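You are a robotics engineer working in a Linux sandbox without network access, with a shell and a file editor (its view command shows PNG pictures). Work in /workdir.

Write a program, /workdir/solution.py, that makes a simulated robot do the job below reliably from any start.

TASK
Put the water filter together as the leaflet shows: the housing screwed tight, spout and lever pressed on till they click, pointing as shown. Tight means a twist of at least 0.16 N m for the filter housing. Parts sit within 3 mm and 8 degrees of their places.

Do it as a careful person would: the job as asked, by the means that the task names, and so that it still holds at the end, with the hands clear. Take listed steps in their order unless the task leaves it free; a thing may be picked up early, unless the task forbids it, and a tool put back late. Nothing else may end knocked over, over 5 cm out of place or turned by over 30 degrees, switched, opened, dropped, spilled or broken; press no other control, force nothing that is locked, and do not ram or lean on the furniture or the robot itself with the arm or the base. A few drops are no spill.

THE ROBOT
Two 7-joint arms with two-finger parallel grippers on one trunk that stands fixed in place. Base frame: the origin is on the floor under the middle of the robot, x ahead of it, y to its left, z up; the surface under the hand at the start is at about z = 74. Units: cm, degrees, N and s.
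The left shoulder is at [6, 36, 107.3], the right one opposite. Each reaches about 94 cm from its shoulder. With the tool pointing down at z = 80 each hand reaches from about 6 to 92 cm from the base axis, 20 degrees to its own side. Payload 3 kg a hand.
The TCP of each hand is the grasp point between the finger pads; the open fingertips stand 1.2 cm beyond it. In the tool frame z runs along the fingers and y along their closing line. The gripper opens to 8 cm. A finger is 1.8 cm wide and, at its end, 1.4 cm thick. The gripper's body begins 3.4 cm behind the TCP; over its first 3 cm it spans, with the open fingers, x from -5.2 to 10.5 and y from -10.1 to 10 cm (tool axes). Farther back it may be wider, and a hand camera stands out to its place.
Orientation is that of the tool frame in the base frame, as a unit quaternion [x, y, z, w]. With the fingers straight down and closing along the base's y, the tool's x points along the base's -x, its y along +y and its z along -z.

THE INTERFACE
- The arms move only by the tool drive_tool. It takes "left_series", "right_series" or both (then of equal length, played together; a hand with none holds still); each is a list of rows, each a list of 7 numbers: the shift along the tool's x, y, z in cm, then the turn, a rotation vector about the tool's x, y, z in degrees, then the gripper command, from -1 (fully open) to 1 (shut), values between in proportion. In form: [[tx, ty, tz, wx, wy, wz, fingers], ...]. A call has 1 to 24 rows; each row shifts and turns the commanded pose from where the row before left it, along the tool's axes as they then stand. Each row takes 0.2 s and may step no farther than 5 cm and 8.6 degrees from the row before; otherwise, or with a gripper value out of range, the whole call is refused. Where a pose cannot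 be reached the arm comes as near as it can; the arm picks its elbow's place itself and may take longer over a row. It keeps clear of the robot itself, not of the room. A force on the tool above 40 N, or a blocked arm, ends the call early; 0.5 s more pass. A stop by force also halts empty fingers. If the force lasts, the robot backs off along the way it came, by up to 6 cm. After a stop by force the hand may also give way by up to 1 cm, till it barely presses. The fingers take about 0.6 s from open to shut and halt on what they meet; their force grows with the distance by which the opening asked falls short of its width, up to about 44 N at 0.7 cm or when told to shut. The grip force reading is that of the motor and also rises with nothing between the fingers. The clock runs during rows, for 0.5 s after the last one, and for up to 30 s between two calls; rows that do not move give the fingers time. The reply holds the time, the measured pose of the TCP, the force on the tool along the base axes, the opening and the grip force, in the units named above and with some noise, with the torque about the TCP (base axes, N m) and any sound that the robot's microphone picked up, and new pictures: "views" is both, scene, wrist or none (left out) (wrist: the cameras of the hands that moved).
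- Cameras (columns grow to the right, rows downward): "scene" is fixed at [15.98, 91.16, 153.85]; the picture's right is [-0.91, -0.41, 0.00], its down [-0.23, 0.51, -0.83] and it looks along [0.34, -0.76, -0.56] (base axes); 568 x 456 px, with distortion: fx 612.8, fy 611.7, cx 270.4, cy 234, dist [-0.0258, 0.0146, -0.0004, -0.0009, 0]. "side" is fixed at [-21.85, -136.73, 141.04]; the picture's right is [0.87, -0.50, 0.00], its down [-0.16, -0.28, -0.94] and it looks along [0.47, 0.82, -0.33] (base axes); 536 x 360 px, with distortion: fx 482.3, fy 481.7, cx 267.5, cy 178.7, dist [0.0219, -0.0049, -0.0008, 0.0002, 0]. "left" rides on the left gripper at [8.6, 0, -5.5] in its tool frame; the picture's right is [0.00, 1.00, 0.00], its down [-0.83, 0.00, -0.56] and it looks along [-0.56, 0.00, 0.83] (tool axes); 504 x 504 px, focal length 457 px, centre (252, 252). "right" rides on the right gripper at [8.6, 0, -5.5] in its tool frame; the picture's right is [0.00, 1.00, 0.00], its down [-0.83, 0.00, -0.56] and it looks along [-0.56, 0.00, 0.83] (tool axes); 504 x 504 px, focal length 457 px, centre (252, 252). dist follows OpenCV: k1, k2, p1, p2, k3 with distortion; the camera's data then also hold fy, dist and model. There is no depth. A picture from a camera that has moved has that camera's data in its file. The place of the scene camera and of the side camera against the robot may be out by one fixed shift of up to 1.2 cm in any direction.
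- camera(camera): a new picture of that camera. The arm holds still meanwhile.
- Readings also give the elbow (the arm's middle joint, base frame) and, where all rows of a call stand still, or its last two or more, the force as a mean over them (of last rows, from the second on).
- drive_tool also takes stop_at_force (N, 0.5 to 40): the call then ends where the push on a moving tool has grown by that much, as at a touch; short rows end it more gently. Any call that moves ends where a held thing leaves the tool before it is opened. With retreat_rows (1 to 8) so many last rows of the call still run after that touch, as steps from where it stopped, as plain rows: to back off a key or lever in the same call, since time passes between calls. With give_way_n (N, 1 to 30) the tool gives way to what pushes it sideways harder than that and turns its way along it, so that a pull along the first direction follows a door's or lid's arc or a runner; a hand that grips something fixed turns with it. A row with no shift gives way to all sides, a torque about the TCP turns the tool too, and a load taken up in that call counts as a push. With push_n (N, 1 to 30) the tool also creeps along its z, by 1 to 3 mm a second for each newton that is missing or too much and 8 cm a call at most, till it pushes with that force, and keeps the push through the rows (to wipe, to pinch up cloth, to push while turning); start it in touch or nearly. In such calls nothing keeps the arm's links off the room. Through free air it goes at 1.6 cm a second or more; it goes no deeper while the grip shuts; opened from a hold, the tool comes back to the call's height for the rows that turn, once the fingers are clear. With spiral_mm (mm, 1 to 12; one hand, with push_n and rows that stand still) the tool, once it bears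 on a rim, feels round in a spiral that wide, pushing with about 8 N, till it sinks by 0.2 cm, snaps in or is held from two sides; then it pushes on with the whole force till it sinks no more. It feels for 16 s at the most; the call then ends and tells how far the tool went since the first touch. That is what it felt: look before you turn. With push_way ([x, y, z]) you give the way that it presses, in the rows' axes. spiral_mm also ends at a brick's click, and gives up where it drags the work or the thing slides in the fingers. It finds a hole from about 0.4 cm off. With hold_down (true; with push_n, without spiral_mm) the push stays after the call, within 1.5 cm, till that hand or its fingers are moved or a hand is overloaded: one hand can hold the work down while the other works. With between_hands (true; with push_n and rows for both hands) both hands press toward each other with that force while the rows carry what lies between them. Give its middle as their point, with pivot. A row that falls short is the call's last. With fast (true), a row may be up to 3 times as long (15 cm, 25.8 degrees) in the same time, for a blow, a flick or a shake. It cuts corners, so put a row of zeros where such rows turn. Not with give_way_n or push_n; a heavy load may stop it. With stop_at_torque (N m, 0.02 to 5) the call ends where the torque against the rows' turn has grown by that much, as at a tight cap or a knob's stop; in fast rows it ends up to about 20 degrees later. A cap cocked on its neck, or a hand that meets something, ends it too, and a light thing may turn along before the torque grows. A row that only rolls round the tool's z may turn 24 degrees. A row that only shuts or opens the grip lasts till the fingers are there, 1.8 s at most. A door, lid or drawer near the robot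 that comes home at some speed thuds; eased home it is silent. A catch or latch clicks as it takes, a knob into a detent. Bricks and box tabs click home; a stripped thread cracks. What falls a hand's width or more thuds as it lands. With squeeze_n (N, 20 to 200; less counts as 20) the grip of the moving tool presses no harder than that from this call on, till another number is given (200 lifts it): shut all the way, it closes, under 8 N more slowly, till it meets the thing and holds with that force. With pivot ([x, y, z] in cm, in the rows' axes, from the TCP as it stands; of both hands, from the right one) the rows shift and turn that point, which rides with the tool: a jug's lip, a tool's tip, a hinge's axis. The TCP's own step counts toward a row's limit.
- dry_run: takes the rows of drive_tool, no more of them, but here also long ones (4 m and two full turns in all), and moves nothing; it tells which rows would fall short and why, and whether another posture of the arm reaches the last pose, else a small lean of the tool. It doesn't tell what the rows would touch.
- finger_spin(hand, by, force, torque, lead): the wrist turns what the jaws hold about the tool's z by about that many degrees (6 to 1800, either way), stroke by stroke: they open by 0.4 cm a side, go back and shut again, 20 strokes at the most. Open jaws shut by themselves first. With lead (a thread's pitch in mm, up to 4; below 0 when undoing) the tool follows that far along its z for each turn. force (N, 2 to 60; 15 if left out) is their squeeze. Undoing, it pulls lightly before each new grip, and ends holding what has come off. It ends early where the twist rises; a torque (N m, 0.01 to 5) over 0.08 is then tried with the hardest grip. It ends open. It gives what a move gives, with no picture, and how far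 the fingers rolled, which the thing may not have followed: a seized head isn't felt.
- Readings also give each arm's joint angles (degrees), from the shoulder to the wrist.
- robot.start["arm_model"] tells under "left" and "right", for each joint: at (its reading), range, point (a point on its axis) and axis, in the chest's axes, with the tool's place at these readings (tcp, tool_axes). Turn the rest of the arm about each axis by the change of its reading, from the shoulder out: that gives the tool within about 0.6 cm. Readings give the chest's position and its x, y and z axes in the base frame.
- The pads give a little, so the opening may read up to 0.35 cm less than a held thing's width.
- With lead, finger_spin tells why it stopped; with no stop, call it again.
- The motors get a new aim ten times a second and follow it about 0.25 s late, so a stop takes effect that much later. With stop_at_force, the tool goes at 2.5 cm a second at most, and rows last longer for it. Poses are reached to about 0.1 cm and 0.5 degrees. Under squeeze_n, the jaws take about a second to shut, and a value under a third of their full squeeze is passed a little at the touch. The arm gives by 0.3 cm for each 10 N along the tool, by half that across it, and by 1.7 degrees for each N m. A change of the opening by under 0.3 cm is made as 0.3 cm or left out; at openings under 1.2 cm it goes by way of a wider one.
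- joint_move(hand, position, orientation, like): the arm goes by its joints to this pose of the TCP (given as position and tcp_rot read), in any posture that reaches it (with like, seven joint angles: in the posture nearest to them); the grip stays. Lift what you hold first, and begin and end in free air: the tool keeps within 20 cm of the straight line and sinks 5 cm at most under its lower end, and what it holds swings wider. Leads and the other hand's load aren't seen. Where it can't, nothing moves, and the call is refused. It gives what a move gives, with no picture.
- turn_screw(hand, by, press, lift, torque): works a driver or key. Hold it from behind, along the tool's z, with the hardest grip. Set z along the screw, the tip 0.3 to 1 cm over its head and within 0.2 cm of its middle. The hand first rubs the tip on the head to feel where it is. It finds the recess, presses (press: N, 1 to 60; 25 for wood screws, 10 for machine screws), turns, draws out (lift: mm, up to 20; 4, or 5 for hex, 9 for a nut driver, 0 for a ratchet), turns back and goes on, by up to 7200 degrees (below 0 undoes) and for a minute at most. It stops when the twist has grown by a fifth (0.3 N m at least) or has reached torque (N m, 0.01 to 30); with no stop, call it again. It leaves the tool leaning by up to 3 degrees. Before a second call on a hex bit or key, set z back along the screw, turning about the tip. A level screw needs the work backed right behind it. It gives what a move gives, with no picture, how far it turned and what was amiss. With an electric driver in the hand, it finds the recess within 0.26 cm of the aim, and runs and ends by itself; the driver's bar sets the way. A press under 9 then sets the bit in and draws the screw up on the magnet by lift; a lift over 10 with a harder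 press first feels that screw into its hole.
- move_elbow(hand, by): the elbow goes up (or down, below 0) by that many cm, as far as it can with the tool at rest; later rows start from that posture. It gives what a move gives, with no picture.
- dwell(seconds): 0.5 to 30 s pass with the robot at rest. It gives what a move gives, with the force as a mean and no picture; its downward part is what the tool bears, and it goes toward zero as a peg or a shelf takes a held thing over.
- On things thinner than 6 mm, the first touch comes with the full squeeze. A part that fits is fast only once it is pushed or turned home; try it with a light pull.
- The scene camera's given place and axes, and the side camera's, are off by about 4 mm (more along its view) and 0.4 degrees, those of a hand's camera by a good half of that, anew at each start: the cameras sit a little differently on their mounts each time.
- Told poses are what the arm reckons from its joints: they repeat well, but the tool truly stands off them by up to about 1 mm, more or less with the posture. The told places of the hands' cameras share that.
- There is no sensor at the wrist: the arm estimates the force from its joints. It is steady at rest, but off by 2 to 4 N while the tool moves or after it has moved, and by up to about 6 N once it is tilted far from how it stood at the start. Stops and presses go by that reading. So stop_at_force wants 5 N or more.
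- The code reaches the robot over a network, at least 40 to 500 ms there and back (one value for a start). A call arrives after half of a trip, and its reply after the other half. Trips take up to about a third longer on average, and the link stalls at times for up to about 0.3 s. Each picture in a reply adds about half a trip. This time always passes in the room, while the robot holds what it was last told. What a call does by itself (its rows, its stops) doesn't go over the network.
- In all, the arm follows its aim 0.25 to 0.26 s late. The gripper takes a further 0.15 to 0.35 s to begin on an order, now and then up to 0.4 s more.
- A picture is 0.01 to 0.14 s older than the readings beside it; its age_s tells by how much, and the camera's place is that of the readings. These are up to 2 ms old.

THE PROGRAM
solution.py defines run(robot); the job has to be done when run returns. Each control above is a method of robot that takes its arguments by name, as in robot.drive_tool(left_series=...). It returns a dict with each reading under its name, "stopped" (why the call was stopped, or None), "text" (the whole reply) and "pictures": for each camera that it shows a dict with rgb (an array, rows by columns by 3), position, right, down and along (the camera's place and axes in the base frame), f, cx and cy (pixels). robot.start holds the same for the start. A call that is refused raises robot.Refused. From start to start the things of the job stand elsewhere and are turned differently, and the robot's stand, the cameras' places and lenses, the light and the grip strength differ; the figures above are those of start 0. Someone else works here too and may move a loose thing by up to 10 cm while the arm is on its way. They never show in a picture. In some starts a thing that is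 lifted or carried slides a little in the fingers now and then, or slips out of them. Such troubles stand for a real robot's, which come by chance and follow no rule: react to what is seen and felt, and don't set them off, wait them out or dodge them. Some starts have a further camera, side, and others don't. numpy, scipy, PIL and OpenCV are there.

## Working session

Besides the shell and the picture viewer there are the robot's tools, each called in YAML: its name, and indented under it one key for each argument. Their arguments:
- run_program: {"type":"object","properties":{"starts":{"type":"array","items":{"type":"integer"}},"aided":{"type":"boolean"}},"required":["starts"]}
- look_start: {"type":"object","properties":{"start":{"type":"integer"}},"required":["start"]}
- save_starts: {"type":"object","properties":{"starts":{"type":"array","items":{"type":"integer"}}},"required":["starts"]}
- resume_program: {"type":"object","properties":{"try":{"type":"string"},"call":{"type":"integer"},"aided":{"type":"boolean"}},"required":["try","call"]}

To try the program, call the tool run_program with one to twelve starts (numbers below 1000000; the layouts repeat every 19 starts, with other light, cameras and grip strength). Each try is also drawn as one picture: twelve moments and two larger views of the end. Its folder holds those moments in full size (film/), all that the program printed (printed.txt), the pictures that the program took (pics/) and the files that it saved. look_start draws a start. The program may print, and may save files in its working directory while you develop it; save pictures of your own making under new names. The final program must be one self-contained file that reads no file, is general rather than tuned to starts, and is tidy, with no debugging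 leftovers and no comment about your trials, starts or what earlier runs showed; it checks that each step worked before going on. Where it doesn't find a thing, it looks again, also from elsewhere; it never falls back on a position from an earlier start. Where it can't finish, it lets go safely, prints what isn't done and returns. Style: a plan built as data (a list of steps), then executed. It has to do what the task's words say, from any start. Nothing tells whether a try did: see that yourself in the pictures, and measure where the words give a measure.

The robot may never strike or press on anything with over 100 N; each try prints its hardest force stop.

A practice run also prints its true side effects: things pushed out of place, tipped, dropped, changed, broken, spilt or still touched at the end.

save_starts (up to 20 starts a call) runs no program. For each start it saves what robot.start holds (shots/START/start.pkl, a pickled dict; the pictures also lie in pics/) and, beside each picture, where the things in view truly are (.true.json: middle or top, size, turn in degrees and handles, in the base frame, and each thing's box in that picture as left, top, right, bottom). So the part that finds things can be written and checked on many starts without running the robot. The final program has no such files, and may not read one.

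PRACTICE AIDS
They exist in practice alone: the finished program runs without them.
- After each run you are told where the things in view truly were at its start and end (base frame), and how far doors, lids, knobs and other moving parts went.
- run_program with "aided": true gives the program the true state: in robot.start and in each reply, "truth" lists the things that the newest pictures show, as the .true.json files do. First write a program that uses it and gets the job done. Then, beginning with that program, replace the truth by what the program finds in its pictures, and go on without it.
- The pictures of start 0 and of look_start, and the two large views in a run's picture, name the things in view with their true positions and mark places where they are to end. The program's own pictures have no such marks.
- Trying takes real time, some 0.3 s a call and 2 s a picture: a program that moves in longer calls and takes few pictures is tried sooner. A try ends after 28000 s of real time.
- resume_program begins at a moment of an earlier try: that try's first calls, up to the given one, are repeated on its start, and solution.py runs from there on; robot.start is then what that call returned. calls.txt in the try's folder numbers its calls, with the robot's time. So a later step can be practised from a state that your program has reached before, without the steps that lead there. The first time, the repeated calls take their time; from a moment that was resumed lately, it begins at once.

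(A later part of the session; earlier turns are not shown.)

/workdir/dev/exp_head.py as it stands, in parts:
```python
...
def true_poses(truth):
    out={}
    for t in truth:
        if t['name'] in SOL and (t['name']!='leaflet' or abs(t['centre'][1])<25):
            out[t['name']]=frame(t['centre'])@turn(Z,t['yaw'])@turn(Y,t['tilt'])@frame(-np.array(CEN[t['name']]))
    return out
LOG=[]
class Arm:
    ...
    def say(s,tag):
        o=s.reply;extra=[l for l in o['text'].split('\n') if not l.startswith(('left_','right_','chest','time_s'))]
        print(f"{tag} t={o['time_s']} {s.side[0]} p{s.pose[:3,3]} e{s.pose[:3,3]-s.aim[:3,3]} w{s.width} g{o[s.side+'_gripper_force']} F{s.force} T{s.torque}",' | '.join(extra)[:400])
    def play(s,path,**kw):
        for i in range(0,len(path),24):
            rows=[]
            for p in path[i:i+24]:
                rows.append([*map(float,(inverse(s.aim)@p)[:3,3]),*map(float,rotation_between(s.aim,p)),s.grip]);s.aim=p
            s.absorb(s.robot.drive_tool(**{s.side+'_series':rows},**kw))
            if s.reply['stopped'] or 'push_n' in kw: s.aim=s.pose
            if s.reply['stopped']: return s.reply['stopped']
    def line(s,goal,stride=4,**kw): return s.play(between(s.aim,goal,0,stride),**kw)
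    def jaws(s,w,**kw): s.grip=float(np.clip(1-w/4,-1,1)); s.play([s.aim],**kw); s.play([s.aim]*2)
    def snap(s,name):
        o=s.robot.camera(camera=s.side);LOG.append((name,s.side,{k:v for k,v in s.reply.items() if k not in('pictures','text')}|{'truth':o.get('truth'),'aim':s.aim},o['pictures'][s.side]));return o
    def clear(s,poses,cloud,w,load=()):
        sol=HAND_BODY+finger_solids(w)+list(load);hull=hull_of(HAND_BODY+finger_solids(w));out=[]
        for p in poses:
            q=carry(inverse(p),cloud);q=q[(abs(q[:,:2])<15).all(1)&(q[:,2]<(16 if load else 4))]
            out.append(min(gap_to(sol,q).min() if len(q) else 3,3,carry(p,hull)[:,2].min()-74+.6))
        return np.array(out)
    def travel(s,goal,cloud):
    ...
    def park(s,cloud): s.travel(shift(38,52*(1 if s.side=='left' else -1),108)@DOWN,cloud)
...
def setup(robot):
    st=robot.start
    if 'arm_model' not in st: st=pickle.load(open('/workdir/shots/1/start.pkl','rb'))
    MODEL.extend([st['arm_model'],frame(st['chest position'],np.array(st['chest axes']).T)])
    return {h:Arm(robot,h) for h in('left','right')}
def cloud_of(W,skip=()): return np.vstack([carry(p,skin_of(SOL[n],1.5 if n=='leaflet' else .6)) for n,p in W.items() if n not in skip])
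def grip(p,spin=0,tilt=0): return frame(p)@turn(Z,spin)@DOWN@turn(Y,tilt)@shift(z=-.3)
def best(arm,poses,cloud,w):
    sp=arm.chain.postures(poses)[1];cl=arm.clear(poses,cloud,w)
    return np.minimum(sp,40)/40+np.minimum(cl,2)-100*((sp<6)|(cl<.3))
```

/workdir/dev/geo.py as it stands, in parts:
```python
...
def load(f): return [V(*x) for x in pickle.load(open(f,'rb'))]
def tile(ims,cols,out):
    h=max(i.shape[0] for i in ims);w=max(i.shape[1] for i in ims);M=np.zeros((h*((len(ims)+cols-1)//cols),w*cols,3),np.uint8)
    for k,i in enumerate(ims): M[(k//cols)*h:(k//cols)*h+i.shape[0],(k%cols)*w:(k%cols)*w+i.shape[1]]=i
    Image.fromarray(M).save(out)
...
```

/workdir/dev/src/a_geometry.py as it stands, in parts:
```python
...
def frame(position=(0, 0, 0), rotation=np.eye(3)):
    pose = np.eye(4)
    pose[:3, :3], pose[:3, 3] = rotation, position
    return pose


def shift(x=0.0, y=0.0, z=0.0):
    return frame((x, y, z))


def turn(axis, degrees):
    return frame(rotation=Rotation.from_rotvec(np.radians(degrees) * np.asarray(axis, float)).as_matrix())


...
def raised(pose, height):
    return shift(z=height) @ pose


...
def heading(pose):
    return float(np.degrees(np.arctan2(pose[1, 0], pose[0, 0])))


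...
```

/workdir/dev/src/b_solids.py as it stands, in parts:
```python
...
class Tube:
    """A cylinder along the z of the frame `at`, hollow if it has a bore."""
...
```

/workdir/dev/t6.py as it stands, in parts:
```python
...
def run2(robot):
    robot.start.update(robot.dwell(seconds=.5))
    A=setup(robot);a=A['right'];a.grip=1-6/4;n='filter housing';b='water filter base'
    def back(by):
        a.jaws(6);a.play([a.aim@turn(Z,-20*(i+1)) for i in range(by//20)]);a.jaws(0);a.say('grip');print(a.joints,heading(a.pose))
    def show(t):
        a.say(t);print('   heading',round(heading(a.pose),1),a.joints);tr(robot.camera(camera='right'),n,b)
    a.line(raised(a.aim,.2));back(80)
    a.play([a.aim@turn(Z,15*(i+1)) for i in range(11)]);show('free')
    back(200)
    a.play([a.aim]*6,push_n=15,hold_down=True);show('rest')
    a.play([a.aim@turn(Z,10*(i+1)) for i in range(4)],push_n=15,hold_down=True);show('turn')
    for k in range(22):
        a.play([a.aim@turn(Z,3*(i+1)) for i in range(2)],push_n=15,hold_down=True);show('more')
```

```bash
cd /workdir; cat runs/013_start1/printed.txt | sed 's/right joints allow.*\]//' | cut -c1-420 | paste - - - | sed 's/e\[0. 0. 0.\]//; s/water filter //; s/filter housing/h/' | awk '{$1=$1};1'
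```

```text
grip t=271.4 r p[54.19 8.43 89.49] e[-0.01 0.01 0.04] w3.83 g31.1 F[-2.9 -0.6 -0.5] T[ 0.06 -0.11 0.24] [-89.3 -49. 122.3 99.3 45.7 59.8 -68.9] -94.30445543872534 free t=275.1 r p[54.12 8.44 89.4 ] e[-0.08 0.02 -0.05] w3.83 g31.1 F[-1. -0.5 -3.2] T[0.1 0.3 0.06]
heading 100.9 [-81.1 -65.7 105.5 97.4 65.3 73. 87.9] TRUE [('base', [53.6, 5.0, 76.9], -116.0, 0), ('h', [54.2, 8.4, 83.3], -165.0, 0)] grip t=284.6 r p[54.21 8.41 89.53] e[ 0.01 -0.01 0.08] w3.83 g31.0 F[-0.4 -0.1 -3.5] T[ 0.29 -0.21 -0.03]
[ -92.1 -45.5 126.8 100. 40.9 56.9 -101.8] -59.07584317975218 rest t=286.5 r p[54.21 8.41 89.52] w3.83 g30.4 F[-5.1 -2.9 14.9] T[ 0.12 -0.06 -0.03] heading -59.1 [ -92.2 -45.6 126.8 99.9 41. 57. -101.8]
TRUE [('base', [53.6, 5.0, 76.9], -116.0, 0), ('h', [54.3, 8.4, 83.2], -165.0, 0)] turn t=288.4 r p[54.25 8.42 89.48] w3.83 g30.5 F[-3.1 0. 13.7] T[-0.25 0.5 0.21] heading -99.5 [-89.1 -50.1 121.2 98.6 47.5 61.3 -64.8]
TRUE [('base', [53.6, 5.0, 76.9], -116.0, 0), ('h', [54.2, 8.4, 83.2], 155.0, 0)] more t=289.9 r p[54.28 8.4 89.45] w3.83 g30.9 F[-4.9 -1.4 17.8] T[-0.19 0.24 0.16] heading -105.1 [-88.6 -50.7 120.5 98.7 48.4 61.5 -59.6]
TRUE [('base', [53.6, 5.0, 76.9], -116.0, 0), ('h', [54.2, 8.4, 83.2], 149.0, 0)] more t=291.4 r p[54.29 8.4 89.45] w3.83 g31.4 F[-2.8 1.2 13. ] T[-0.24 0.15 0.23] heading -111.0 [-88.2 -51.4 119.7 98.5 49.3 62.1 -54.1]
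TRUE [('base', [53.6, 5.0, 76.9], -116.0, 0), ('h', [54.2, 8.4, 83.2], 143.0, 0)] more t=292.9 r p[54.29 8.4 89.44] w3.83 g31.5 F[-3.7 -2.2 14.5] T[0.27 0.11 0.16] heading -117.3 [-87.7 -52.1 118.9 98.4 50.1 62.7 -48.1]
TRUE [('base', [53.6, 5.0, 76.9], -116.0, 0), ('h', [54.2, 8.4, 83.2], 137.0, 0)] more t=294.4 r p[54.3 8.4 89.43] w3.83 g30.9 F[-4.5 -1.3 16. ] T[0.16 0.28 0.14] heading -123.2 [-87.2 -52.6 118.2 98.5 51.1 62.8 -42.8]
TRUE [('base', [53.6, 5.0, 76.9], -116.0, 0), ('h', [54.2, 8.4, 83.2], 131.0, 0)] more t=295.9 r p[54.3 8.39 89.42] w3.83 g31.5 F[-2.2 -1.4 13.2] T[ 0.45 0.67 -0.03] heading -129.4 [-86.8 -53.3 117.4 98.4 52. 63.4 -37. ]
TRUE [('base', [53.6, 5.0, 76.9], -116.0, 0), ('h', [54.2, 8.4, 83.2], 125.0, 0)] more t=297.6 r p[54.31 8.39 89.41] w3.83 g30.8 F[-1.6 -2.4 16.9] T[0.3 0.49 0.08] heading -135.1 [-86.4 -53.9 116.8 98.4 52.8 63.7 -31.7]
TRUE [('base', [53.6, 5.0, 76.9], -116.0, 0), ('h', [54.2, 8.4, 83.2], 120.0, 0)] more t=299.1 r p[54.32 8.38 89.41] w3.83 g30.7 F[-2. -0.6 15. ] T[0.09 0.45 0.09] heading -141.0 [-86. -54.5 116.1 98.5 53.7 64.1 -26.1]
TRUE [('base', [53.6, 5.0, 76.9], -116.0, 0), ('h', [54.2, 8.4, 83.2], 114.0, 0)] more t=300.6 r p[54.32 8.38 89.4 ] w3.83 g30.6 F[-2.4 -2.1 17.3] T[0.08 0.42 0.12] heading -147.0 [-85.6 -55.2 115.4 98.5 54.5 64.3 -20.5]
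TRUE [('base', [53.6, 5.0, 76.9], -116.0, 0), ('h', [54.2, 8.4, 83.1], 108.0, 0)] more t=302.1 r p[54.32 8.41 89.4 ] w3.83 g30.8 F[-3. -1.6 15.7] T[0.24 0.17 0.18] heading -152.9 [-85.3 -55.8 114.8 98.4 55.2 64.9 -14.9]
TRUE [('base', [53.6, 5.0, 76.9], -116.0, 0), ('h', [54.2, 8.4, 83.1], 102.0, 0)] more t=303.6 r p[54.32 8.4 89.4 ] w3.83 g30.5 F[-0.5 -1.7 11.2] T[0.35 0.33 0.27] heading -158.9 [-85. -56.4 114.1 98.3 55.9 65.5 -9.2]
TRUE [('base', [53.6, 5.0, 76.9], -116.0, 0), ('h', [54.2, 8.4, 83.1], 96.0, 0)] more t=305.1 r p[54.32 8.4 89.39] w3.83 g30.9 F[-2. -1.3 13.4] T[0.28 0.12 0.32] heading -164.9 [-84.4 -57. 113.4 98.6 56.8 65.4 -3.6]
TRUE [('base', [53.6, 5.0, 76.9], -116.0, 0), ('h', [54.2, 8.4, 83.1], 90.0, 0)] more t=306.7 r p[54.34 8.39 89.37] w3.83 g31.4 F[ 0.7 -3.2 13.9] T[0.3 0.49 0.69] heading -170.4 [-84.2 -57.7 112.8 98.4 57.2 66. 1.7]
TRUE [('base', [53.6, 5.0, 76.9], -116.0, 0), ('h', [54.2, 8.4, 83.1], 86.0, 0)] more t=308.2 r p[54.31 8.38 89.3 ] w3.8 g31.1 F[-4.3 -1.9 13.3] T[0.06 0.11 0.87] heading -176.2 [-83.8 -58.3 112.3 98.4 58. 66.4 7.3]
TRUE [('base', [53.4, 5.0, 76.9], -118.0, 0), ('h', [54.2, 8.3, 83.1], 83.0, 0)] more t=309.7 r p[54.26 8.37 89.25] w3.83 g31.0 F[-4.1 -2.3 13.4] T[0.12 0.02 0.72] heading 177.7 [-83.6 -59. 111.7 98.2 58.6 67.1 13.3]
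TRUE [('base', [53.2, 5.1, 76.9], -121.0, 0), ('h', [54.1, 8.4, 83.1], 80.0, 0)] more t=311.2 r p[54.24 8.39 89.22] w3.86 g31.0 F[-4.3 -1.9 13.6] T[0.15 0.12 0.88] heading 172.4 [-83.4 -59.5 111.3 98.2 59.2 67.5 18.3]
TRUE [('base', [53.0, 5.1, 76.9], -124.0, 0), ('h', [54.1, 8.4, 83.1], 78.0, 0)] more t=312.7 r p[54.25 8.39 89.14] w3.86 g30.8 F[-1.6 -2.7 14.7] T[0.35 0.22 0.67] heading 165.9 [-82.9 -60.3 110.6 98.3 60. 67.5 24.6]
TRUE [('base', [52.9, 5.2, 76.9], -125.0, 0), ('h', [54.1, 8.4, 83.1], 76.0, 0)] more t=314.2 r p[54.28 8.35 89.1 ] w3.86 g31.1 F[-2.1 -2.2 12.9] T[0.11 0.19 0.76] heading 159.6 [-82.9 -60.9 110.2 98.1 60.6 68.2 30.6]
TRUE [('base', [52.8, 5.2, 76.9], -127.0, 0), ('h', [54.0, 8.4, 83.1], 75.0, 0)] more t=315.7 r p[54.33 8.26 89.11] w3.8 g30.7 F[-1.6 -4.4 16.6] T[0.28 0.28 0.99] heading 154.2 [-82.7 -61.3 109.7 98.2 61.1 68.6 35.8]
TRUE [('base', [52.7, 5.2, 76.9], -128.0, 0), ('h', [54.0, 8.4, 83.1], 74.0, 0)] more t=317.2 r p[54.19 8.28 89.1 ] w3.8 g31.0 F[-7.8 -5.8 17. ] T[0.12 0.04 0.65] heading 148.0 [-82.4 -61.9 109.1 98.1 61.7 69.2 41.9]
TRUE [('base', [52.3, 5.4, 76.9], -132.0, 0), ('h', [53.8, 8.5, 83.1], 69.0, 0)] more t=318.8 r p[54.14 8.41 89.08] w3.8 g31.3 F[-4. -6.6 14.3] T[0.63 0.34 0.77] heading 142.2 [-82.2 -62.5 108.7 97.9 62.2 69.7 47.6]
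TRUE [('base', [52.0, 5.8, 76.9], -137.0, 0), ('h', [53.8, 8.7, 83.1], 64.0, 0)] more t=320.2 r p[54.19 8.44 89.08] w3.83 g31.2 F[-2.6 -1.7 14.9] T[0.14 0.22 0.98] heading 136.4 [-82.2 -63. 108.3 97.6 62.7 70.3 53.2]
TRUE [('base', [51.8, 6.0, 76.9], -141.0, 0), ('h', [53.8, 8.8, 83.1], 60.0, 0)] more t=321.7 r p[54.14 8.42 89.09] w3.83 g31.1 F[-6.2 -1.1 14.3] T[ 0.07 -0.04 0.71] heading 130.3 [-81.9 -63.6 107.8 97.7 63.1 70.7 59.3]
TRUE [('base', [51.6, 6.2, 76.9], -146.0, 0), ('h', [53.8, 8.8, 83.1], 55.0, 0)]
```

```bash
cd /workdir/dev; cat > t7.py <<'E'
def run(robot):
    try: run2(robot)
    finally: pickle.dump(LOG,open('log.pkl','wb'))
def tr(o,*names): print('   TRUE',[(t['name'],t['centre'],t['yaw'],t['tilt']) for t in o['truth'] if t['name'] in names])
def run2(robot):
    robot.start.update(robot.dwell(seconds=.5))
    A=setup(robot);a=A['right'];a.grip=1-6/4;n='filter housing';b='water filter base'
    def back(by):
        a.jaws(6);a.play([a.aim@turn(Z,-20*(i+1)) for i in range(by//20)]);a.jaws(0);a.say('grip')
    def show(t,*nn):
        a.say(t);print('   heading',round(heading(a.pose),1),a.joints);o=a.snap(t);tr(o,b,*nn);return o
    a.line(raised(a.aim,.2));back(80)
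    a.play([a.aim@turn(Z,15*(i+1)) for i in range(11)]);back(180)
    a.play([a.aim]*4+[a.aim@turn(Z,10*(i+1)) for i in range(16)],push_n=12,stop_at_torque=.4);show('turn',n)
    a.play([a.aim]*6+[a.aim@turn(Z,1.5*(i+1)) for i in range(4)]+[a.aim@turn(Z,6)]*3,push_n=12,hold_down=True);show('confirm',n)
    a.line(raised(a.aim,.36));a.say('eased');a.jaws(6);a.line(raised(a.aim,6));o=show('free',n)
    W=true_poses(robot.camera(camera='scene')['truth']);W.update(true_poses(o['truth']));B=W[b];print(B,W.keys())
    W[n]=B@shift(-3.3,0,2.6)
    n='filter spout';S=W['spout stand']@shift(2,0,1.1)@turn(Y,3);print(S,W[n]);W[n]=S
    cl=cloud_of(W,[n]);g=grip((0,0,8.4));P=S@g;Q=B@shift(5.2,1.8,3.0)@g;print(best(a,[P,Q],cl,3),a.clear([P,Q],cl,3))
    a.travel(raised(P,7),cloud_of(W));a.jaws(3);show('spout_pre',n);a.line(P,2,stop_at_force=8);show('spout_at',n);a.jaws(0);show('spout_shut',n)
    a.line(P@shift(z=-3),1);show('spout_lift',n,'spout stand');a.load=[Tube(1,0,8.7)]
    a.travel(raised(Q,4),cl);show('spout_hover',n);a.line(raised(Q,2));show('spout_low',n)
    a.line(Q,.3,stop_at_force=6);show('spout_touch %.2f'%Q[2,3],n)
    a.play([a.aim]*4,push_n=25,spiral_mm=3);show('spout_press',n)
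    a.line(raised(a.aim,.6));a.say('eased');a.jaws(3);a.load=[];a.line(raised(a.aim,6));show('spout_done',n);W[n]=B@shift(5.2,1.8,3.0)
    a.park(cloud_of(W));a=A['left'];n='filter lever';cl=cloud_of(W,[n])
    c=[(s,t,grip((0,0,1.35),s,t)) for s in range(0,360,5) for t in(-35,-30,-25,-20,-15,15,20,25,30,35)]
    T=B@shift(4.5,-2.6,3.1);k=a.clear([T@x[2] for x in c],cl,4);o=np.argsort(-k)[:12];print([(c[i][:2],round(k[i],2)) for i in o])
    sc=best(a,[T@x[2] for x in c],cl,4)+best(a,[W[n]@x[2] for x in c],cl,4)-np.array([abs(x[1])/40 for x in c]);s,t,g=c[sc.argmax()];print(s,t,sc.max())
    P=W[n]@g;Q=T@g
    a.travel(raised(P,6),cloud_of(W));a.jaws(4);show('lever_pre',n);a.line(P,2,stop_at_force=8);show('lever_at',n);a.jaws(0);show('lever_shut',n)
    a.line(raised(P,4));show('lever_lift',n);a.load=[Tube(2.5,0,2)]
    a.travel(raised(Q,4),cl);show('lever_hover',n);a.line(raised(Q,1.3));show('lever_low',n)
    a.line(Q,.3,stop_at_force=6);show('lever_touch %.2f'%Q[2,3],n)
    a.play([a.aim]*4,push_n=20,spiral_mm=3,push_way=[float(x) for x in -a.aim[2,:3]]);show('lever_press',n)
    a.line(raised(a.aim,.5));a.say('eased');a.jaws(4);a.line(raised(a.aim,6));show('lever_done',n,'filter spout','filter housing')
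E
cat src/a_geometry.py src/b_solids.py src/c_chain.py exp_head.py t7.py > ../solution.py
```

```text
(no output)
```

resume_program:
  try: "010_start1"
  call: 139
  aided: true

```text
start 1: the program crashed; ended at 298 s after 23 calls; force stops 0; side effects: none; picture: runs/014_start1/film.png
truly, at the start (base frame, cm): water filter base middle [53.6, 5.1, 76.9], turned -115.0 degrees; rubber seal middle [37.3, 25.8, 74.6], turned -2.0 degrees; carbon cartridge middle [28.8, 12.6, 77.6], turned 120.0 degrees; pleated sleeve middle [55.8, 27.7, 78.2], turned -58.0 degrees; cartridge stopper middle [51.5, -22.8, 75.3], turned 180.0 degrees; filter housing middle [32.8, 0.0, 77.6], turned 42.0 degrees; filter spout middle [37.2, -26.1, 81.1], turned -89.0 degrees; filter lever middle [38.1, 19.1, 74.9], turned 124.0 degrees; upper tier middle [52.5, -40.0, 75.6], turned -180.0 degrees; spout stand middle [37.1, -21.4, 75.3], turned -89.0 degrees; leaflet middle [76.7, -8.2, 87.3], turned -88.0 degrees; divider middle [36.5, -42.9, 77.0], turned -180.0 degrees; divider rack middle [36.5, -45.0, 75.1], turned -90.0 degrees; sesame brittle packet middle [43.5, 41.8, 75.3], turned -2.0 degrees; inner lid middle [52.5, -49.5, 74.9], turned -180.0 degrees
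truly, at the end (base frame, cm): water filter base middle [53.2, 5.2, 76.9], turned -121.0 degrees; pleated sleeve middle [54.2, 8.4, 80.8], turned -61.0 degrees; cartridge stopper middle [54.2, 8.4, 85.5], turned 179.0 degrees; filter housing middle [54.1, 8.4, 83.1], turned 83.0 degrees; filter spout middle [37.2, -26.1, 81.1], turned -89.0 degrees; filter lever middle [38.1, 19.1, 74.9], turned 124.0 degrees; leaflet middle [76.7, -8.2, 87.3], turned -88.0 degrees; teal mailer right inner wall middle [38.5, 51.8, 74.1], turned to 0.0 degrees (shut 90.0, open 0.0); teal mailer right wall top middle [38.5, 54.8, 74.1], turned to 0.0 degrees (shut 90.0, open 0.0); teal mailer right outer wall middle [38.5, 57.8, 74.1], turned to -0.0 degrees (shut 90.0, open 0.0); sesame brittle packet middle [43.5, 41.8, 75.3], turned -2.0 degrees; teal mailer right front ear middle [30.6, 58.4, 74.1], turned to -0.0 degrees (shut 90.0, open 0.0); teal mailer right back ear middle [46.4, 58.4, 74.1], turned to 0.0 degrees (shut 90.0, open 0.0); teal mailer middle [38.5, 69.0, 74.1], turned -90.0 degrees; teal mailer right lid wing middle [54.5, 59.7, 74.1], turned to 0.0 degrees (shut 90.0, open 0.0); teal mailer front wall middle [30.5, 69.0, 74.1], turned to 0.0 degrees (shut 90.0, open 0.0)
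truly, parts that move: teal mailer right inner wall turns from 90 (shut) to 0 (open) degrees: 0 at the start, 0 to 0 on the way, 0 at the end; teal mailer right wall top turns from 90 (shut) to 0 (open) degrees: 0 at the start, 0 to 0 on the way, 0 at the end; teal mailer right outer wall turns from 90 (shut) to 0 (open) degrees: -0 at the start, -0 to -0 on the way, -0 at the end; teal mailer right front ear turns from 90 (shut) to 0 (open) degrees: -0 at the start, -0 to -0 on the way, -0 at the end; teal mailer right back ear turns from 90 (shut) to 0 (open) degrees: 0 at the start, 0 to 0 on the way, 0 at the end; teal mailer right lid wing turns from 90 (shut) to 0 (open) degrees: 0 at the start, 0 to 0 on the way, 0 at the end; teal mailer front wall turns from 90 (shut) to 0 (open) degrees: 0 at the start, 0 to 0 on the way, 0 at the end
grip t=271.4 r p[54.19  8.43 89.49] e[-0.01  0.01  0.04] w3.83 g31.1 F[-2.9 -0.6 -0.5] T[ 0.06 -0.11  0.24] right joints allow a turn about the tool's z of: [190.0, -160.0]
grip t=284.0 r p[54.23  8.41 89.47] e[ 0.03 -0.01  0.02] w3.83 g31.4 F[-1.  -0.5 -1.3] T[ 0.19 -0.1   0.23] right joints allow a turn about the tool's z of: [210.0, -140.0]
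turn t=288.0 r p[54.19  8.23 89.29] e[0. 0. 0.] w3.8 g31.4 F[-4.3 -3.1  1.9] T[ 0.05 -0.09  0.03] right joints allow a turn about the tool's z of: [100.0, -250.0] | stopped in row 17 (right hand): the torque grew by the amount asked; the commanded pose is now the measured one
   heading 169.0 [-82.9 -59.4 110.9  98.8  59.5  67.1  21.4]
   TRUE [('water filter base', [53.3, 4.9, 76.9], -118.0, 0), ('filter housing', [54.1, 8.2, 83.1], 89.0, 0)]
confirm t=291.8 r p[54.21  8.46 89.29] e[0. 0. 0.] w3.8 g31.4 F[-8.  -1.6 13.3] T[-0.13 -0.12  0.34] right joints allow a turn about the tool's z of: [90.0, -260.0]
   heading 163.5 [-82.9 -60.1 110.6  98.3  60.1  67.8  26.9]
   TRUE [('water filter base', [53.2, 5.2, 76.9], -121.0, 0), ('filter housing', [54.1, 8.4, 83.1], 83.0, 0)]
eased t=293.1 r p[54.21  8.46 89.29] e[ 0.    0.   -0.36] w3.8 g31.1 F[-6.4 -0.8  5.7] T[-0.02 -0.14  0.25] right joints allow a turn about the tool's z of: [90.0, -260.0]
free t=297.6 r p[54.28  8.35 95.04] e[ 0.07 -0.11 -0.61] w6.01 g0.0 F[-1.3  1.5 -2. ] T[-0.21  0.01 -0.13] right joints allow a turn about the tool's z of: [90.0, -260.0]
   heading 162.9 [-81.2 -56.4 106.1  97.3  56.2  72.2  28.8]
   TRUE [('water filter base', [53.2, 5.2, 76.9], -121.0, 0), ('filter housing', [54.1, 8.4, 83.1], 83.0, 0)]
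[[-0.52  0.86  0.   52.43]
 [-0.86 -0.52  0.    5.66]
 [ 0.    0.    1.   74.  ]
 [ 0.    0.    0.    1.  ]] dict_keys(['water filter base', 'pleated sleeve', 'cartridge stopper', 'filter housing', 'filter spout', 'filter lever', 'leaflet'])
Traceback (most recent call last):
  File "solution.py", line 331, in run
    try: run2(robot)
         ~~~~^^^^^^^
  File "solution.py", line 348, in run2
    n='filter spout';S=W['spout stand']@shift(2,0,1.1)@turn(Y,3);print(S,W[n]);W[n]=S
                       ~^^^^^^^^^^^^^^^
KeyError: 'spout stand'
```

```bash
cd /workdir; cat runs/014_start1/printed.txt | sed 's/[a-z]* joints allow[^]]*\]//' | cut -c1-520 | sed 's/e\[0. 0. 0.\]//; s/water filter //; s/filter //g' | awk '{$1=$1};1'
```

```text
grip t=271.4 r p[54.19 8.43 89.49] e[-0.01 0.01 0.04] w3.83 g31.1 F[-2.9 -0.6 -0.5] T[ 0.06 -0.11 0.24]
grip t=284.0 r p[54.23 8.41 89.47] e[ 0.03 -0.01 0.02] w3.83 g31.4 F[-1. -0.5 -1.3] T[ 0.19 -0.1 0.23]
turn t=288.0 r p[54.19 8.23 89.29] w3.8 g31.4 F[-4.3 -3.1 1.9] T[ 0.05 -0.09 0.03] | stopped in row 17 (right hand): the torque grew by the amount asked; the commanded pose is now the measured one
heading 169.0 [-82.9 -59.4 110.9 98.8 59.5 67.1 21.4]
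TRUE [('base', [53.3, 4.9, 76.9], -118.0, 0), ('housing', [54.1, 8.2, 83.1], 89.0, 0)]
confirm t=291.8 r p[54.21 8.46 89.29] w3.8 g31.4 F[-8. -1.6 13.3] T[-0.13 -0.12 0.34]
heading 163.5 [-82.9 -60.1 110.6 98.3 60.1 67.8 26.9]
TRUE [('base', [53.2, 5.2, 76.9], -121.0, 0), ('housing', [54.1, 8.4, 83.1], 83.0, 0)]
eased t=293.1 r p[54.21 8.46 89.29] e[ 0. 0. -0.36] w3.8 g31.1 F[-6.4 -0.8 5.7] T[-0.02 -0.14 0.25]
free t=297.6 r p[54.28 8.35 95.04] e[ 0.07 -0.11 -0.61] w6.01 g0.0 F[-1.3 1.5 -2. ] T[-0.21 0.01 -0.13]
heading 162.9 [-81.2 -56.4 106.1 97.3 56.2 72.2 28.8]
TRUE [('base', [53.2, 5.2, 76.9], -121.0, 0), ('housing', [54.1, 8.4, 83.1], 83.0, 0)]
[[-0.52 0.86 0. 52.43]
[-0.86 -0.52 0. 5.66]
[ 0. 0. 1. 74. ]
[ 0. 0. 0. 1. ]] dict_keys(['base', 'pleated sleeve', 'cartridge stopper', 'housing', 'spout', 'lever', 'leaflet'])
Traceback (most recent call last):
File "<frozen runpy>", line 203, in _run_module_as_main
File "<frozen runpy>", line 88, in _run_code
File "solution.py", line 331, in run
try: run2(robot)
~~~~^^^^^^^
File "solution.py", line 348, in run2
n='spout';S=W['spout stand']@shift(2,0,1.1)@turn(Y,3);print(S,W[n]);W[n]=S
~^^^^^^^^^^^^^^^
KeyError: 'spout stand'
```

```bash
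cd /workdir/dev; python3 - <<'E'
s=open('t7.py').read()
s=s.replace("n='filter spout';S=","W['spout stand']=frame((37.12,-21.42,74))@turn(Z,-89);n='filter spout';S=")
s=s.replace("a.line(raised(a.aim,.36))","a.line(raised(a.aim,.6));a.aim=raised(a.aim,-.6)")
s=s.replace("a.line(raised(a.aim,.6));a.say('eased');a.jaws(3)","a.line(raised(a.aim,1));a.aim=raised(a.aim,-1);a.say('eased');a.jaws(3)")
s=s.replace("a.line(raised(a.aim,.5));a.say('eased')","a.line(raised(a.aim,.7));a.aim=raised(a.aim,-.7);a.say('eased')")
open('t7.py','w').write(s)
E
cat src/a_geometry.py src/b_solids.py src/c_chain.py exp_head.py t7.py > ../solution.py
```

```text
(no output)
```

resume_program:
  try: "010_start1"
  call: 139
  aided: true

```text
start 1: the program crashed; ended at 363 s after 51 calls; force stops 0; side effects: none; picture: runs/015_start1/film.png
truly, at the start (base frame, cm): water filter base middle [53.6, 5.1, 76.9], turned -115.0 degrees; rubber seal middle [37.3, 25.8, 74.6], turned -2.0 degrees; carbon cartridge middle [28.8, 12.6, 77.6], turned 120.0 degrees; pleated sleeve middle [55.8, 27.7, 78.2], turned -58.0 degrees; cartridge stopper middle [51.5, -22.8, 75.3], turned 180.0 degrees; filter housing middle [32.8, 0.0, 77.6], turned 42.0 degrees; filter spout middle [37.2, -26.1, 81.1], turned -89.0 degrees; filter lever middle [38.1, 19.1, 74.9], turned 124.0 degrees; upper tier middle [52.5, -40.0, 75.6], turned -180.0 degrees; spout stand middle [37.1, -21.4, 75.3], turned -89.0 degrees; leaflet middle [76.7, -8.2, 87.3], turned -88.0 degrees; divider middle [36.5, -42.9, 77.0], turned -180.0 degrees; divider rack middle [36.5, -45.0, 75.1], turned -90.0 degrees; sesame brittle packet middle [43.5, 41.8, 75.3], turned -2.0 degrees; inner lid middle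 [52.5, -49.5, 74.9], turned -180.0 degrees
truly, at the end (base frame, cm): water filter base middle [53.2, 5.2, 76.9], turned -121.0 degrees; pleated sleeve middle [54.2, 8.4, 80.8], turned -61.0 degrees; cartridge stopper middle [54.2, 8.4, 85.5], turned 179.0 degrees; filter housing middle [54.1, 8.4, 83.1], turned 83.0 degrees; filter spout middle [50.2, -2.0, 83.2], turned -115.0 degrees; filter lever middle [38.1, 19.1, 74.9], turned 124.0 degrees; divider middle [36.5, -47.1, 77.0], turned -180.0 degrees; divider middle [36.5, -42.9, 77.0], turned -180.0 degrees; teal mailer right inner wall middle [38.5, 51.8, 74.1], turned to 0.0 degrees (shut 90.0, open 0.0); teal mailer right wall top middle [38.5, 54.8, 74.1], turned to 0.0 degrees (shut 90.0, open 0.0); teal mailer right outer wall middle [38.5, 57.8, 74.1], turned to -0.0 degrees (shut 90.0, open 0.0); sesame brittle packet middle [43.5, 41.8, 75.3], turned -2.0 degrees; divider rack middle [36.5, -45.0, 75.1], turned -90.0 degrees; teal mailer right front ear middle [30.6, 58.4, 74.1], turned to -0.0 degrees (shut 90.0, open 0.0); teal mailer right back ear middle [46.4, 58.4, 74.1], turned to 0.0 degrees (shut 90.0, open 0.0); omelette cup middle [37.5, -69.5, 76.1], turned -99.0 degrees
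truly, parts that move: teal mailer right inner wall turns from 90 (shut) to 0 (open) degrees: 0 at the start, 0 to 0 on the way, 0 at the end; teal mailer right wall top turns from 90 (shut) to 0 (open) degrees: 0 at the start, 0 to 0 on the way, 0 at the end; teal mailer right outer wall turns from 90 (shut) to 0 (open) degrees: -0 at the start, -0 to -0 on the way, -0 at the end; teal mailer right front ear turns from 90 (shut) to 0 (open) degrees: -0 at the start, -0 to -0 on the way, -0 at the end; teal mailer right back ear turns from 90 (shut) to 0 (open) degrees: 0 at the start, 0 to 0 on the way, 0 at the end; teal mailer right lid wing turns from 90 (shut) to 0 (open) degrees: 0 at the start, 0 to 0 on the way, 0 at the end; teal mailer front wall turns from 90 (shut) to 0 (open) degrees: 0 at the start, 0 to 0 on the way, 0 at the end; teal mailer back wall turns from 90 (shut) to 0 (open) degrees: -0 at the start, -0 to -0 on the way, -0 at the end
.7]
   TRUE [('water filter base', [53.2, 5.2, 76.9], -121.0, 0), ('filter spout', [50.1, -1.9, 85.2], -120.0, 1)]
spout_touch 85.70 t=329.6 r p[51.28  0.24 85.73] e[-0.01 -0.04  0.03] w0.89 g31.3 F[-2.1 -2.2  0. ] T[ 0.23 -0.02  0.12] right joints allow a turn about the tool's z of: [360.0, -50.0]
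   heading 58.3 [ -14.2   39.3   54.4  118.2  -45.1   46.  -170.4]
   TRUE [('water filter base', [53.2, 5.2, 76.9], -121.0, 0), ('filter spout', [50.1, -1.8, 83.2], -120.0, 1)]
spout_press t=347.1 r p[51.27  0.1  85.58] e[0. 0. 0.] w0.89 g31.0 F[-0.8  4.8  4.4] T[0.02 0.15 0.  ] right joints allow a turn about the tool's z of: [360.0, -50.0] | the right tool went since the first touch: [-0.03, -0.13, -0.12]
   heading 59.6 [ -14.4   39.3   54.3  118.6  -45.3   45.3 -171.8]
   TRUE [('water filter base', [53.2, 5.2, 76.9], -121.0, 0), ('filter spout', [50.3, -2.1, 83.1], -114.0, 0)]
eased t=348.5 r p[51.24 -0.04 86.23] e[-0.03 -0.14  0.65] w0.89 g31.2 F[-2.2  2.  -2.7] T[ 0.28  0.36 -0.06] right joints allow a turn about the tool's z of: [360.0, -50.0]
spout_done t=352.0 r p[51.24 -0.15 92.22] e[-0.03 -0.25  0.64] w3.0 g0.0 F[-2.8  0.1 -1.9] T[-0.08 -0.19 -0.06] right joints allow a turn about the tool's z of: [320.0, -40.0]
   heading 58.6 [ -20.4   32.6   62.2  118.8  -37.6   51.1 -175.2]
   TRUE [('water filter base', [53.2, 5.2, 76.9], -121.0, 0), ('filter spout', [50.2, -2.0, 83.2], -115.0, 0)]
TRAVEL FAIL t=363.2 r p[ 37.09 -51.75 109.16] e[-0.91  0.25  1.16] w3.0 g0.0 F[-1.1  0.  -1.7] T[ 0.15 -0.08  0.11] right joints allow a turn about the tool's z of: [120.0, -240.0]
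Traceback (most recent call last):
  File "solution.py", line 331, in run
    try: run2(robot)
         ~~~~^^^^^^^
  File "solution.py", line 356, in run2
    a.park(cloud_of(W));a=A['left'];n='filter lever';cl=cloud_of(W,[n])
    ~~~~~~^^^^^^^^^^^^^
  File "solution.py", line 318, in park
    def park(s,cloud): s.travel(shift(38,52*(1 if s.side=='left' else -1),108)@DOWN,cloud)
                       ~~~~~~~~^^^^^^^^^^^^^^^^^^^^^^^^^^^^^^^^^^^^^^^^^^^^^^^^^^^^^^^^^^^
  File "solution.py", line 315, in travel
    if r or distance(s.pose,goal)>.4: s.say('TRAVEL FAIL');raise RuntimeError
                                                           ^^^^^^^^^^^^^^^^^^
RuntimeError
```

```bash
cd /workdir; tail -n +12 runs/015_start1/printed.txt | sed 's/[a-z]* joints allow[^]]*\]//' | cut -c1-520 | sed 's/e\[0. 0. 0.\]//; s/water filter //; s/filter //g' | awk '{$1=$1};1'
```

```text
TRUE [('base', [53.2, 5.2, 76.9], -121.0, 0), ('housing', [54.1, 8.4, 83.1], 83.0, 0)]
[[-0.52 0.86 0. 52.43]
[-0.86 -0.52 0. 5.66]
[ 0. 0. 1. 74. ]
[ 0. 0. 0. 1. ]] dict_keys(['base', 'pleated sleeve', 'cartridge stopper', 'housing', 'spout', 'lever', 'leaflet'])
[[ 0.02 1. 0. 37.15]
[ -1. 0.02 -0.05 -23.42]
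[ -0.05 0. 1. 75.1 ]
[ 0. 0. 0. 1. ]] [[ 0.02 1. 0. 37.15]
[ -1. 0.02 -0.05 -23.35]
[ -0.05 0. 1. 75.37]
[ 0. 0. 0. 1. ]]
[2.29 1.14] [3. 0.85]
spout_pre t=303.5 r p[ 36.91 -23.86 90.64] e[-0.25 0.01 -0.15] w3.0 g0.0 F[-1.7 -0.5 -0.3] T[0.13 0.12 0.17]
heading 90.4 [-45.7 -59.1 76.6 162.2 70.6 66.1 61.8]
TRUE [('base', [53.2, 5.2, 76.9], -121.0, 0), ('spout', [37.2, -26.1, 81.1], -89.0, 3)]
spout_at t=307.5 r p[ 36.92 -23.83 83.64] e[-0.24 0.04 -0.15] w3.0 g0.1 F[-1.9 0.8 -2.1] T[-0.01 0.1 0.05]
heading 90.4 [-54.9 -54.4 93.7 161.1 83.5 57.2 56. ]
TRUE [('base', [53.2, 5.2, 76.9], -121.0, 0), ('spout', [37.2, -26.1, 81.1], -89.0, 3)]
spout_shut t=310.3 r p[ 36.92 -23.84 83.64] e[-0.24 0.03 -0.15] w0.89 g30.6 F[-1.5 0.8 -2.1] T[0.01 0.08 0.04]
heading 90.4 [-54.9 -54.4 93.7 161.1 83.5 57.1 56. ]
TRUE [('base', [53.2, 5.2, 76.9], -121.0, 0), ('spout', [37.0, -26.1, 81.1], -88.0, 2)]
spout_lift t=312.2 r p[ 36.92 -23.96 86.62] e[-0.25 0.07 -0.16] w0.89 g30.9 F[-1.8 -0.1 -2.6] T[-0.13 -0.04 -0.11]
heading 90.5 [-50.4 -55.8 86. 162.1 77.7 60.5 58.6]
TRUE [('base', [53.2, 5.2, 76.9], -121.0, 0), ('spout', [37.0, -26.2, 84.0], -88.0, 2), ('spout stand', [37.0, -21.5, 75.3], -90.0, 0)]
spout_hover t=325.7 r p[51.24 0.23 89.71] e[-0.05 -0.05 0.01] w0.89 g30.6 F[-2.2 1.7 -1.8] T[-0.02 -0.17 0.25]
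heading 58.3 [ -17.8 35.5 59.3 118.5 -40.8 49.4 -172.9]
TRUE [('base', [53.2, 5.2, 76.9], -121.0, 0), ('spout', [50.0, -1.8, 87.3], -120.0, 1)]
spout_low t=327.0 r p[51.28 0.21 87.66] e[-0.01 -0.07 -0.04] w0.89 g31.4 F[-1.9 0.7 -2.8] T[0.1 0.04 0.16]
heading 58.3 [ -15.9 37.5 56.7 118.4 -43. 47.7 -171.7]
TRUE [('base', [53.2, 5.2, 76.9], -121.0, 0), ('spout', [50.1, -1.9, 85.2], -120.0, 1)]
spout_touch 85.70 t=329.6 r p[51.28 0.24 85.73] e[-0.01 -0.04 0.03] w0.89 g31.3 F[-2.1 -2.2 0. ] T[ 0.23 -0.02 0.12]
heading 58.3 [ -14.2 39.3 54.4 118.2 -45.1 46. -170.4]
TRUE [('base', [53.2, 5.2, 76.9], -121.0, 0), ('spout', [50.1, -1.8, 83.2], -120.0, 1)]
spout_press t=347.1 r p[51.27 0.1 85.58] w0.89 g31.0 F[-0.8 4.8 4.4] T[0.02 0.15 0. ] | the right tool went since the first touch: [-0.03, -0.13, -0.12]
heading 59.6 [ -14.4 39.3 54.3 118.6 -45.3 45.3 -171.8]
TRUE [('base', [53.2, 5.2, 76.9], -121.0, 0), ('spout', [50.3, -2.1, 83.1], -114.0, 0)]
eased t=348.5 r p[51.24 -0.04 86.23] e[-0.03 -0.14 0.65] w0.89 g31.2 F[-2.2 2. -2.7] T[ 0.28 0.36 -0.06]
spout_done t=352.0 r p[51.24 -0.15 92.22] e[-0.03 -0.25 0.64] w3.0 g0.0 F[-2.8 0.1 -1.9] T[-0.08 -0.19 -0.06]
heading 58.6 [ -20.4 32.6 62.2 118.8 -37.6 51.1 -175.2]
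TRUE [('base', [53.2, 5.2, 76.9], -121.0, 0), ('spout', [50.2, -2.0, 83.2], -115.0, 0)]
TRAVEL FAIL t=363.2 r p[ 37.09 -51.75 109.16] e[-0.91 0.25 1.16] w3.0 g0.0 F[-1.1 0. -1.7] T[ 0.15 -0.08 0.11]
Traceback (most recent call last):
File "<frozen runpy>", line 203, in _run_module_as_main
File "<frozen runpy>", line 88, in _run_code
File "solution.py", line 331, in run
try: run2(robot)
~~~~^^^^^^^
File "solution.py", line 356, in run2
a.park(cloud_of(W));a=A['left'];n='lever';cl=cloud_of(W,[n])
~~~~~~^^^^^^^^^^^^^
File "solution.py", line 318, in park
def park(s,cloud): s.travel(shift(38,52*(1 if s.side=='left' else -1),108)@DOWN,cloud)
~~~~~~~~^^^^^^^^^^^^^^^^^^^^^^^^^^^^^^^^^^^^^^^^^^^^^^^^^^^^^^^^^^^
File "solution.py", line 315, in travel
if r or distance(s.pose,goal)>.4: s.say('TRAVEL FAIL');raise RuntimeError
^^^^^^^^^^^^^^^^^^
RuntimeError
```

```bash
cd /workdir; python3 - <<'E'
import sys;sys.path.insert(0,'dev')
from geo import *
vs=load('runs/015_start1/log.pkl');print([v.name for v in vs])
tile([v.rgb[::-1,::-1] for v in vs if v.name.startswith('spout') and 'shut' not in v.name],4,'dev/m1.png')
E
grep -n . runs/015_start1/calls.txt | tail -32
```

```text
['turn', 'confirm', 'free', 'spout_pre', 'spout_at', 'spout_shut', 'spout_lift', 'spout_hover', 'spout_low', 'spout_touch 85.70', 'spout_press', 'spout_done']
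159:159 295.6 s drive_tool
160:160 296.7 s drive_tool
161:161 296.9 s camera
162:162 297.3 s camera
163:163 301.0 s drive_tool
164:164 302.3 s drive_tool
165:165 303.5 s drive_tool
166:166 303.7 s camera
167:167 307.5 s drive_tool
168:168 307.7 s camera
169:169 309.2 s drive_tool
170:170 310.3 s drive_tool
171:171 310.6 s camera
172:172 312.2 s drive_tool
173:173 312.4 s camera
174:174 318.7 s drive_tool
175:175 324.2 s drive_tool
176:176 325.7 s drive_tool
177:177 325.9 s camera
178:178 327.0 s drive_tool
179:179 327.2 s camera
180:180 329.6 s drive_tool
181:181 329.9 s camera
182:182 347.1 s drive_tool
183:183 347.4 s camera
184:184 348.5 s drive_tool
185:185 349.7 s drive_tool
186:186 350.8 s drive_tool
187:187 352.0 s drive_tool
188:188 352.2 s camera
189:189 358.5 s drive_tool
190:190 363.2 s drive_tool
```

View /workdir/dev/m1.png

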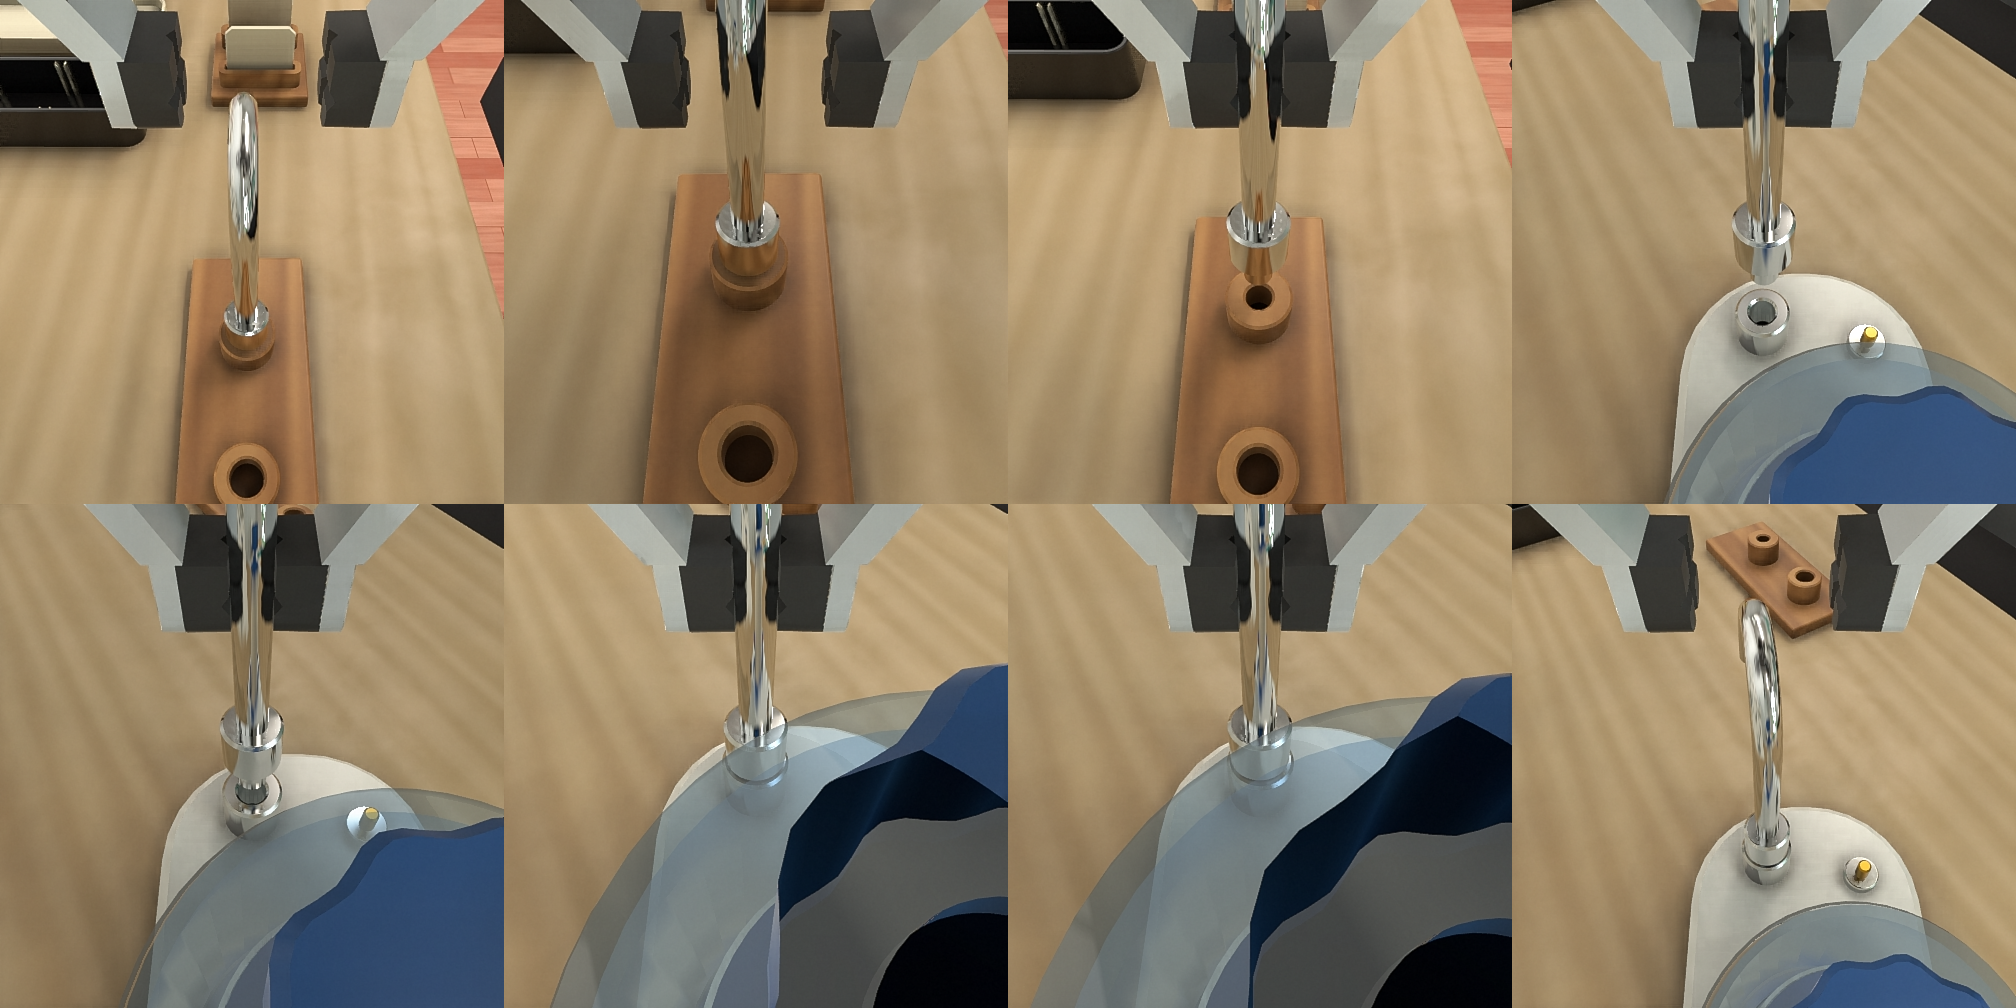

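```bash
cd /workdir/dev; sed -i 's/distance(s.pose,goal)>.4/distance(s.pose,goal)>2/' exp_head.py; cat > t8.py <<'E'
def run(robot):
    try: run2(robot)
    finally: pickle.dump(LOG,open('log.pkl','wb'))
def tr(o,*names): print('   TRUE',[(t['name'],t['centre'],t['yaw'],t['tilt']) for t in o['truth'] if t['name'] in names])
def run2(robot):
    robot.start.update(robot.dwell(seconds=.5))
    A=setup(robot);a=A['right'];a.grip=1;b='water filter base'
    def show(t,*nn):
        a.say(t);o=a.snap(t);tr(o,b,*nn);return o
    W=true_poses(pickle.load(open('/workdir/runs/008_start1/log.pkl','rb'))[0][2]['truth']);print(W.keys())
    B=frame((52.43,5.66,74))@turn(Z,-121);W={b:B,'filter housing':B@shift(-3.3,0,2.6),'filter lever':frame((38.1,19.1,74.9))@turn(Z,124)@shift(0,1.05,-.9),'leaflet':frame((76.7,-8.2,74))@turn(Z,-88),'filter spout':B@shift(5.2,1.8,3)}
    n='filter spout'
    for k in range(7):
        a.line(raised(a.aim,-.17));show('press',n)
        if a.force[2]>30: break
    a.line(raised(a.aim,.17*(k+1)-.2));show('eased',n);a.line(raised(a.aim,.4));show('pull',n);a.line(raised(a.aim,-.4));a.jaws(3);a.line(raised(a.aim,6));show('spout_done',n)
    a.park(cloud_of(W));a=A['left'];a.grip=1-7/4;n='filter lever';cl=cloud_of(W,[n])
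    c=[(s,t,grip((0,0,1.35),s,t)) for s in range(0,360,5) for t in(-35,-30,-25,-20,-15,15,20,25,30,35)]
    T=B@shift(4.5,-2.6,3.1);k=a.clear([T@x[2] for x in c],cl,4);o=np.argsort(-k)[:40];print([(c[i][:2],round(float(k[i]),2)) for i in o])
    sc=best(a,[T@x[2] for x in c],cl,4)+best(a,[W[n]@x[2] for x in c],cl,4)-np.array([abs(x[1])/40 for x in c]);s,t,g=c[sc.argmax()];print(s,t,sc.max())
    P=W[n]@g;Q=T@g
    a.travel(raised(P,6),cloud_of(W));a.jaws(4);show('lever_pre',n);a.line(P,2,stop_at_force=8);show('lever_at',n);a.jaws(0);show('lever_shut',n)
    a.line(raised(P,4));show('lever_lift',n);a.load=[Tube(2.5,0,2)]
    a.travel(raised(Q,4),cl);show('lever_hover',n);a.line(raised(Q,1.3));show('lever_low',n)
    a.line(raised(Q,-.3),.2,stop_at_force=6);show('lever_touch %.2f'%Q[2,3],n)
    for k in range(7):
        a.line(raised(a.aim,-.17));show('lpress',n)
        if a.force[2]>28: break
    a.line(raised(a.aim,.17*(k+1)-.2));a.say('eased');a.jaws(4);a.line(raised(a.aim,6));show('lever_done',n,'filter spout','filter housing')
E
cat src/a_geometry.py src/b_solids.py src/c_chain.py exp_head.py t8.py > ../solution.py
```

```text
(no output)
```

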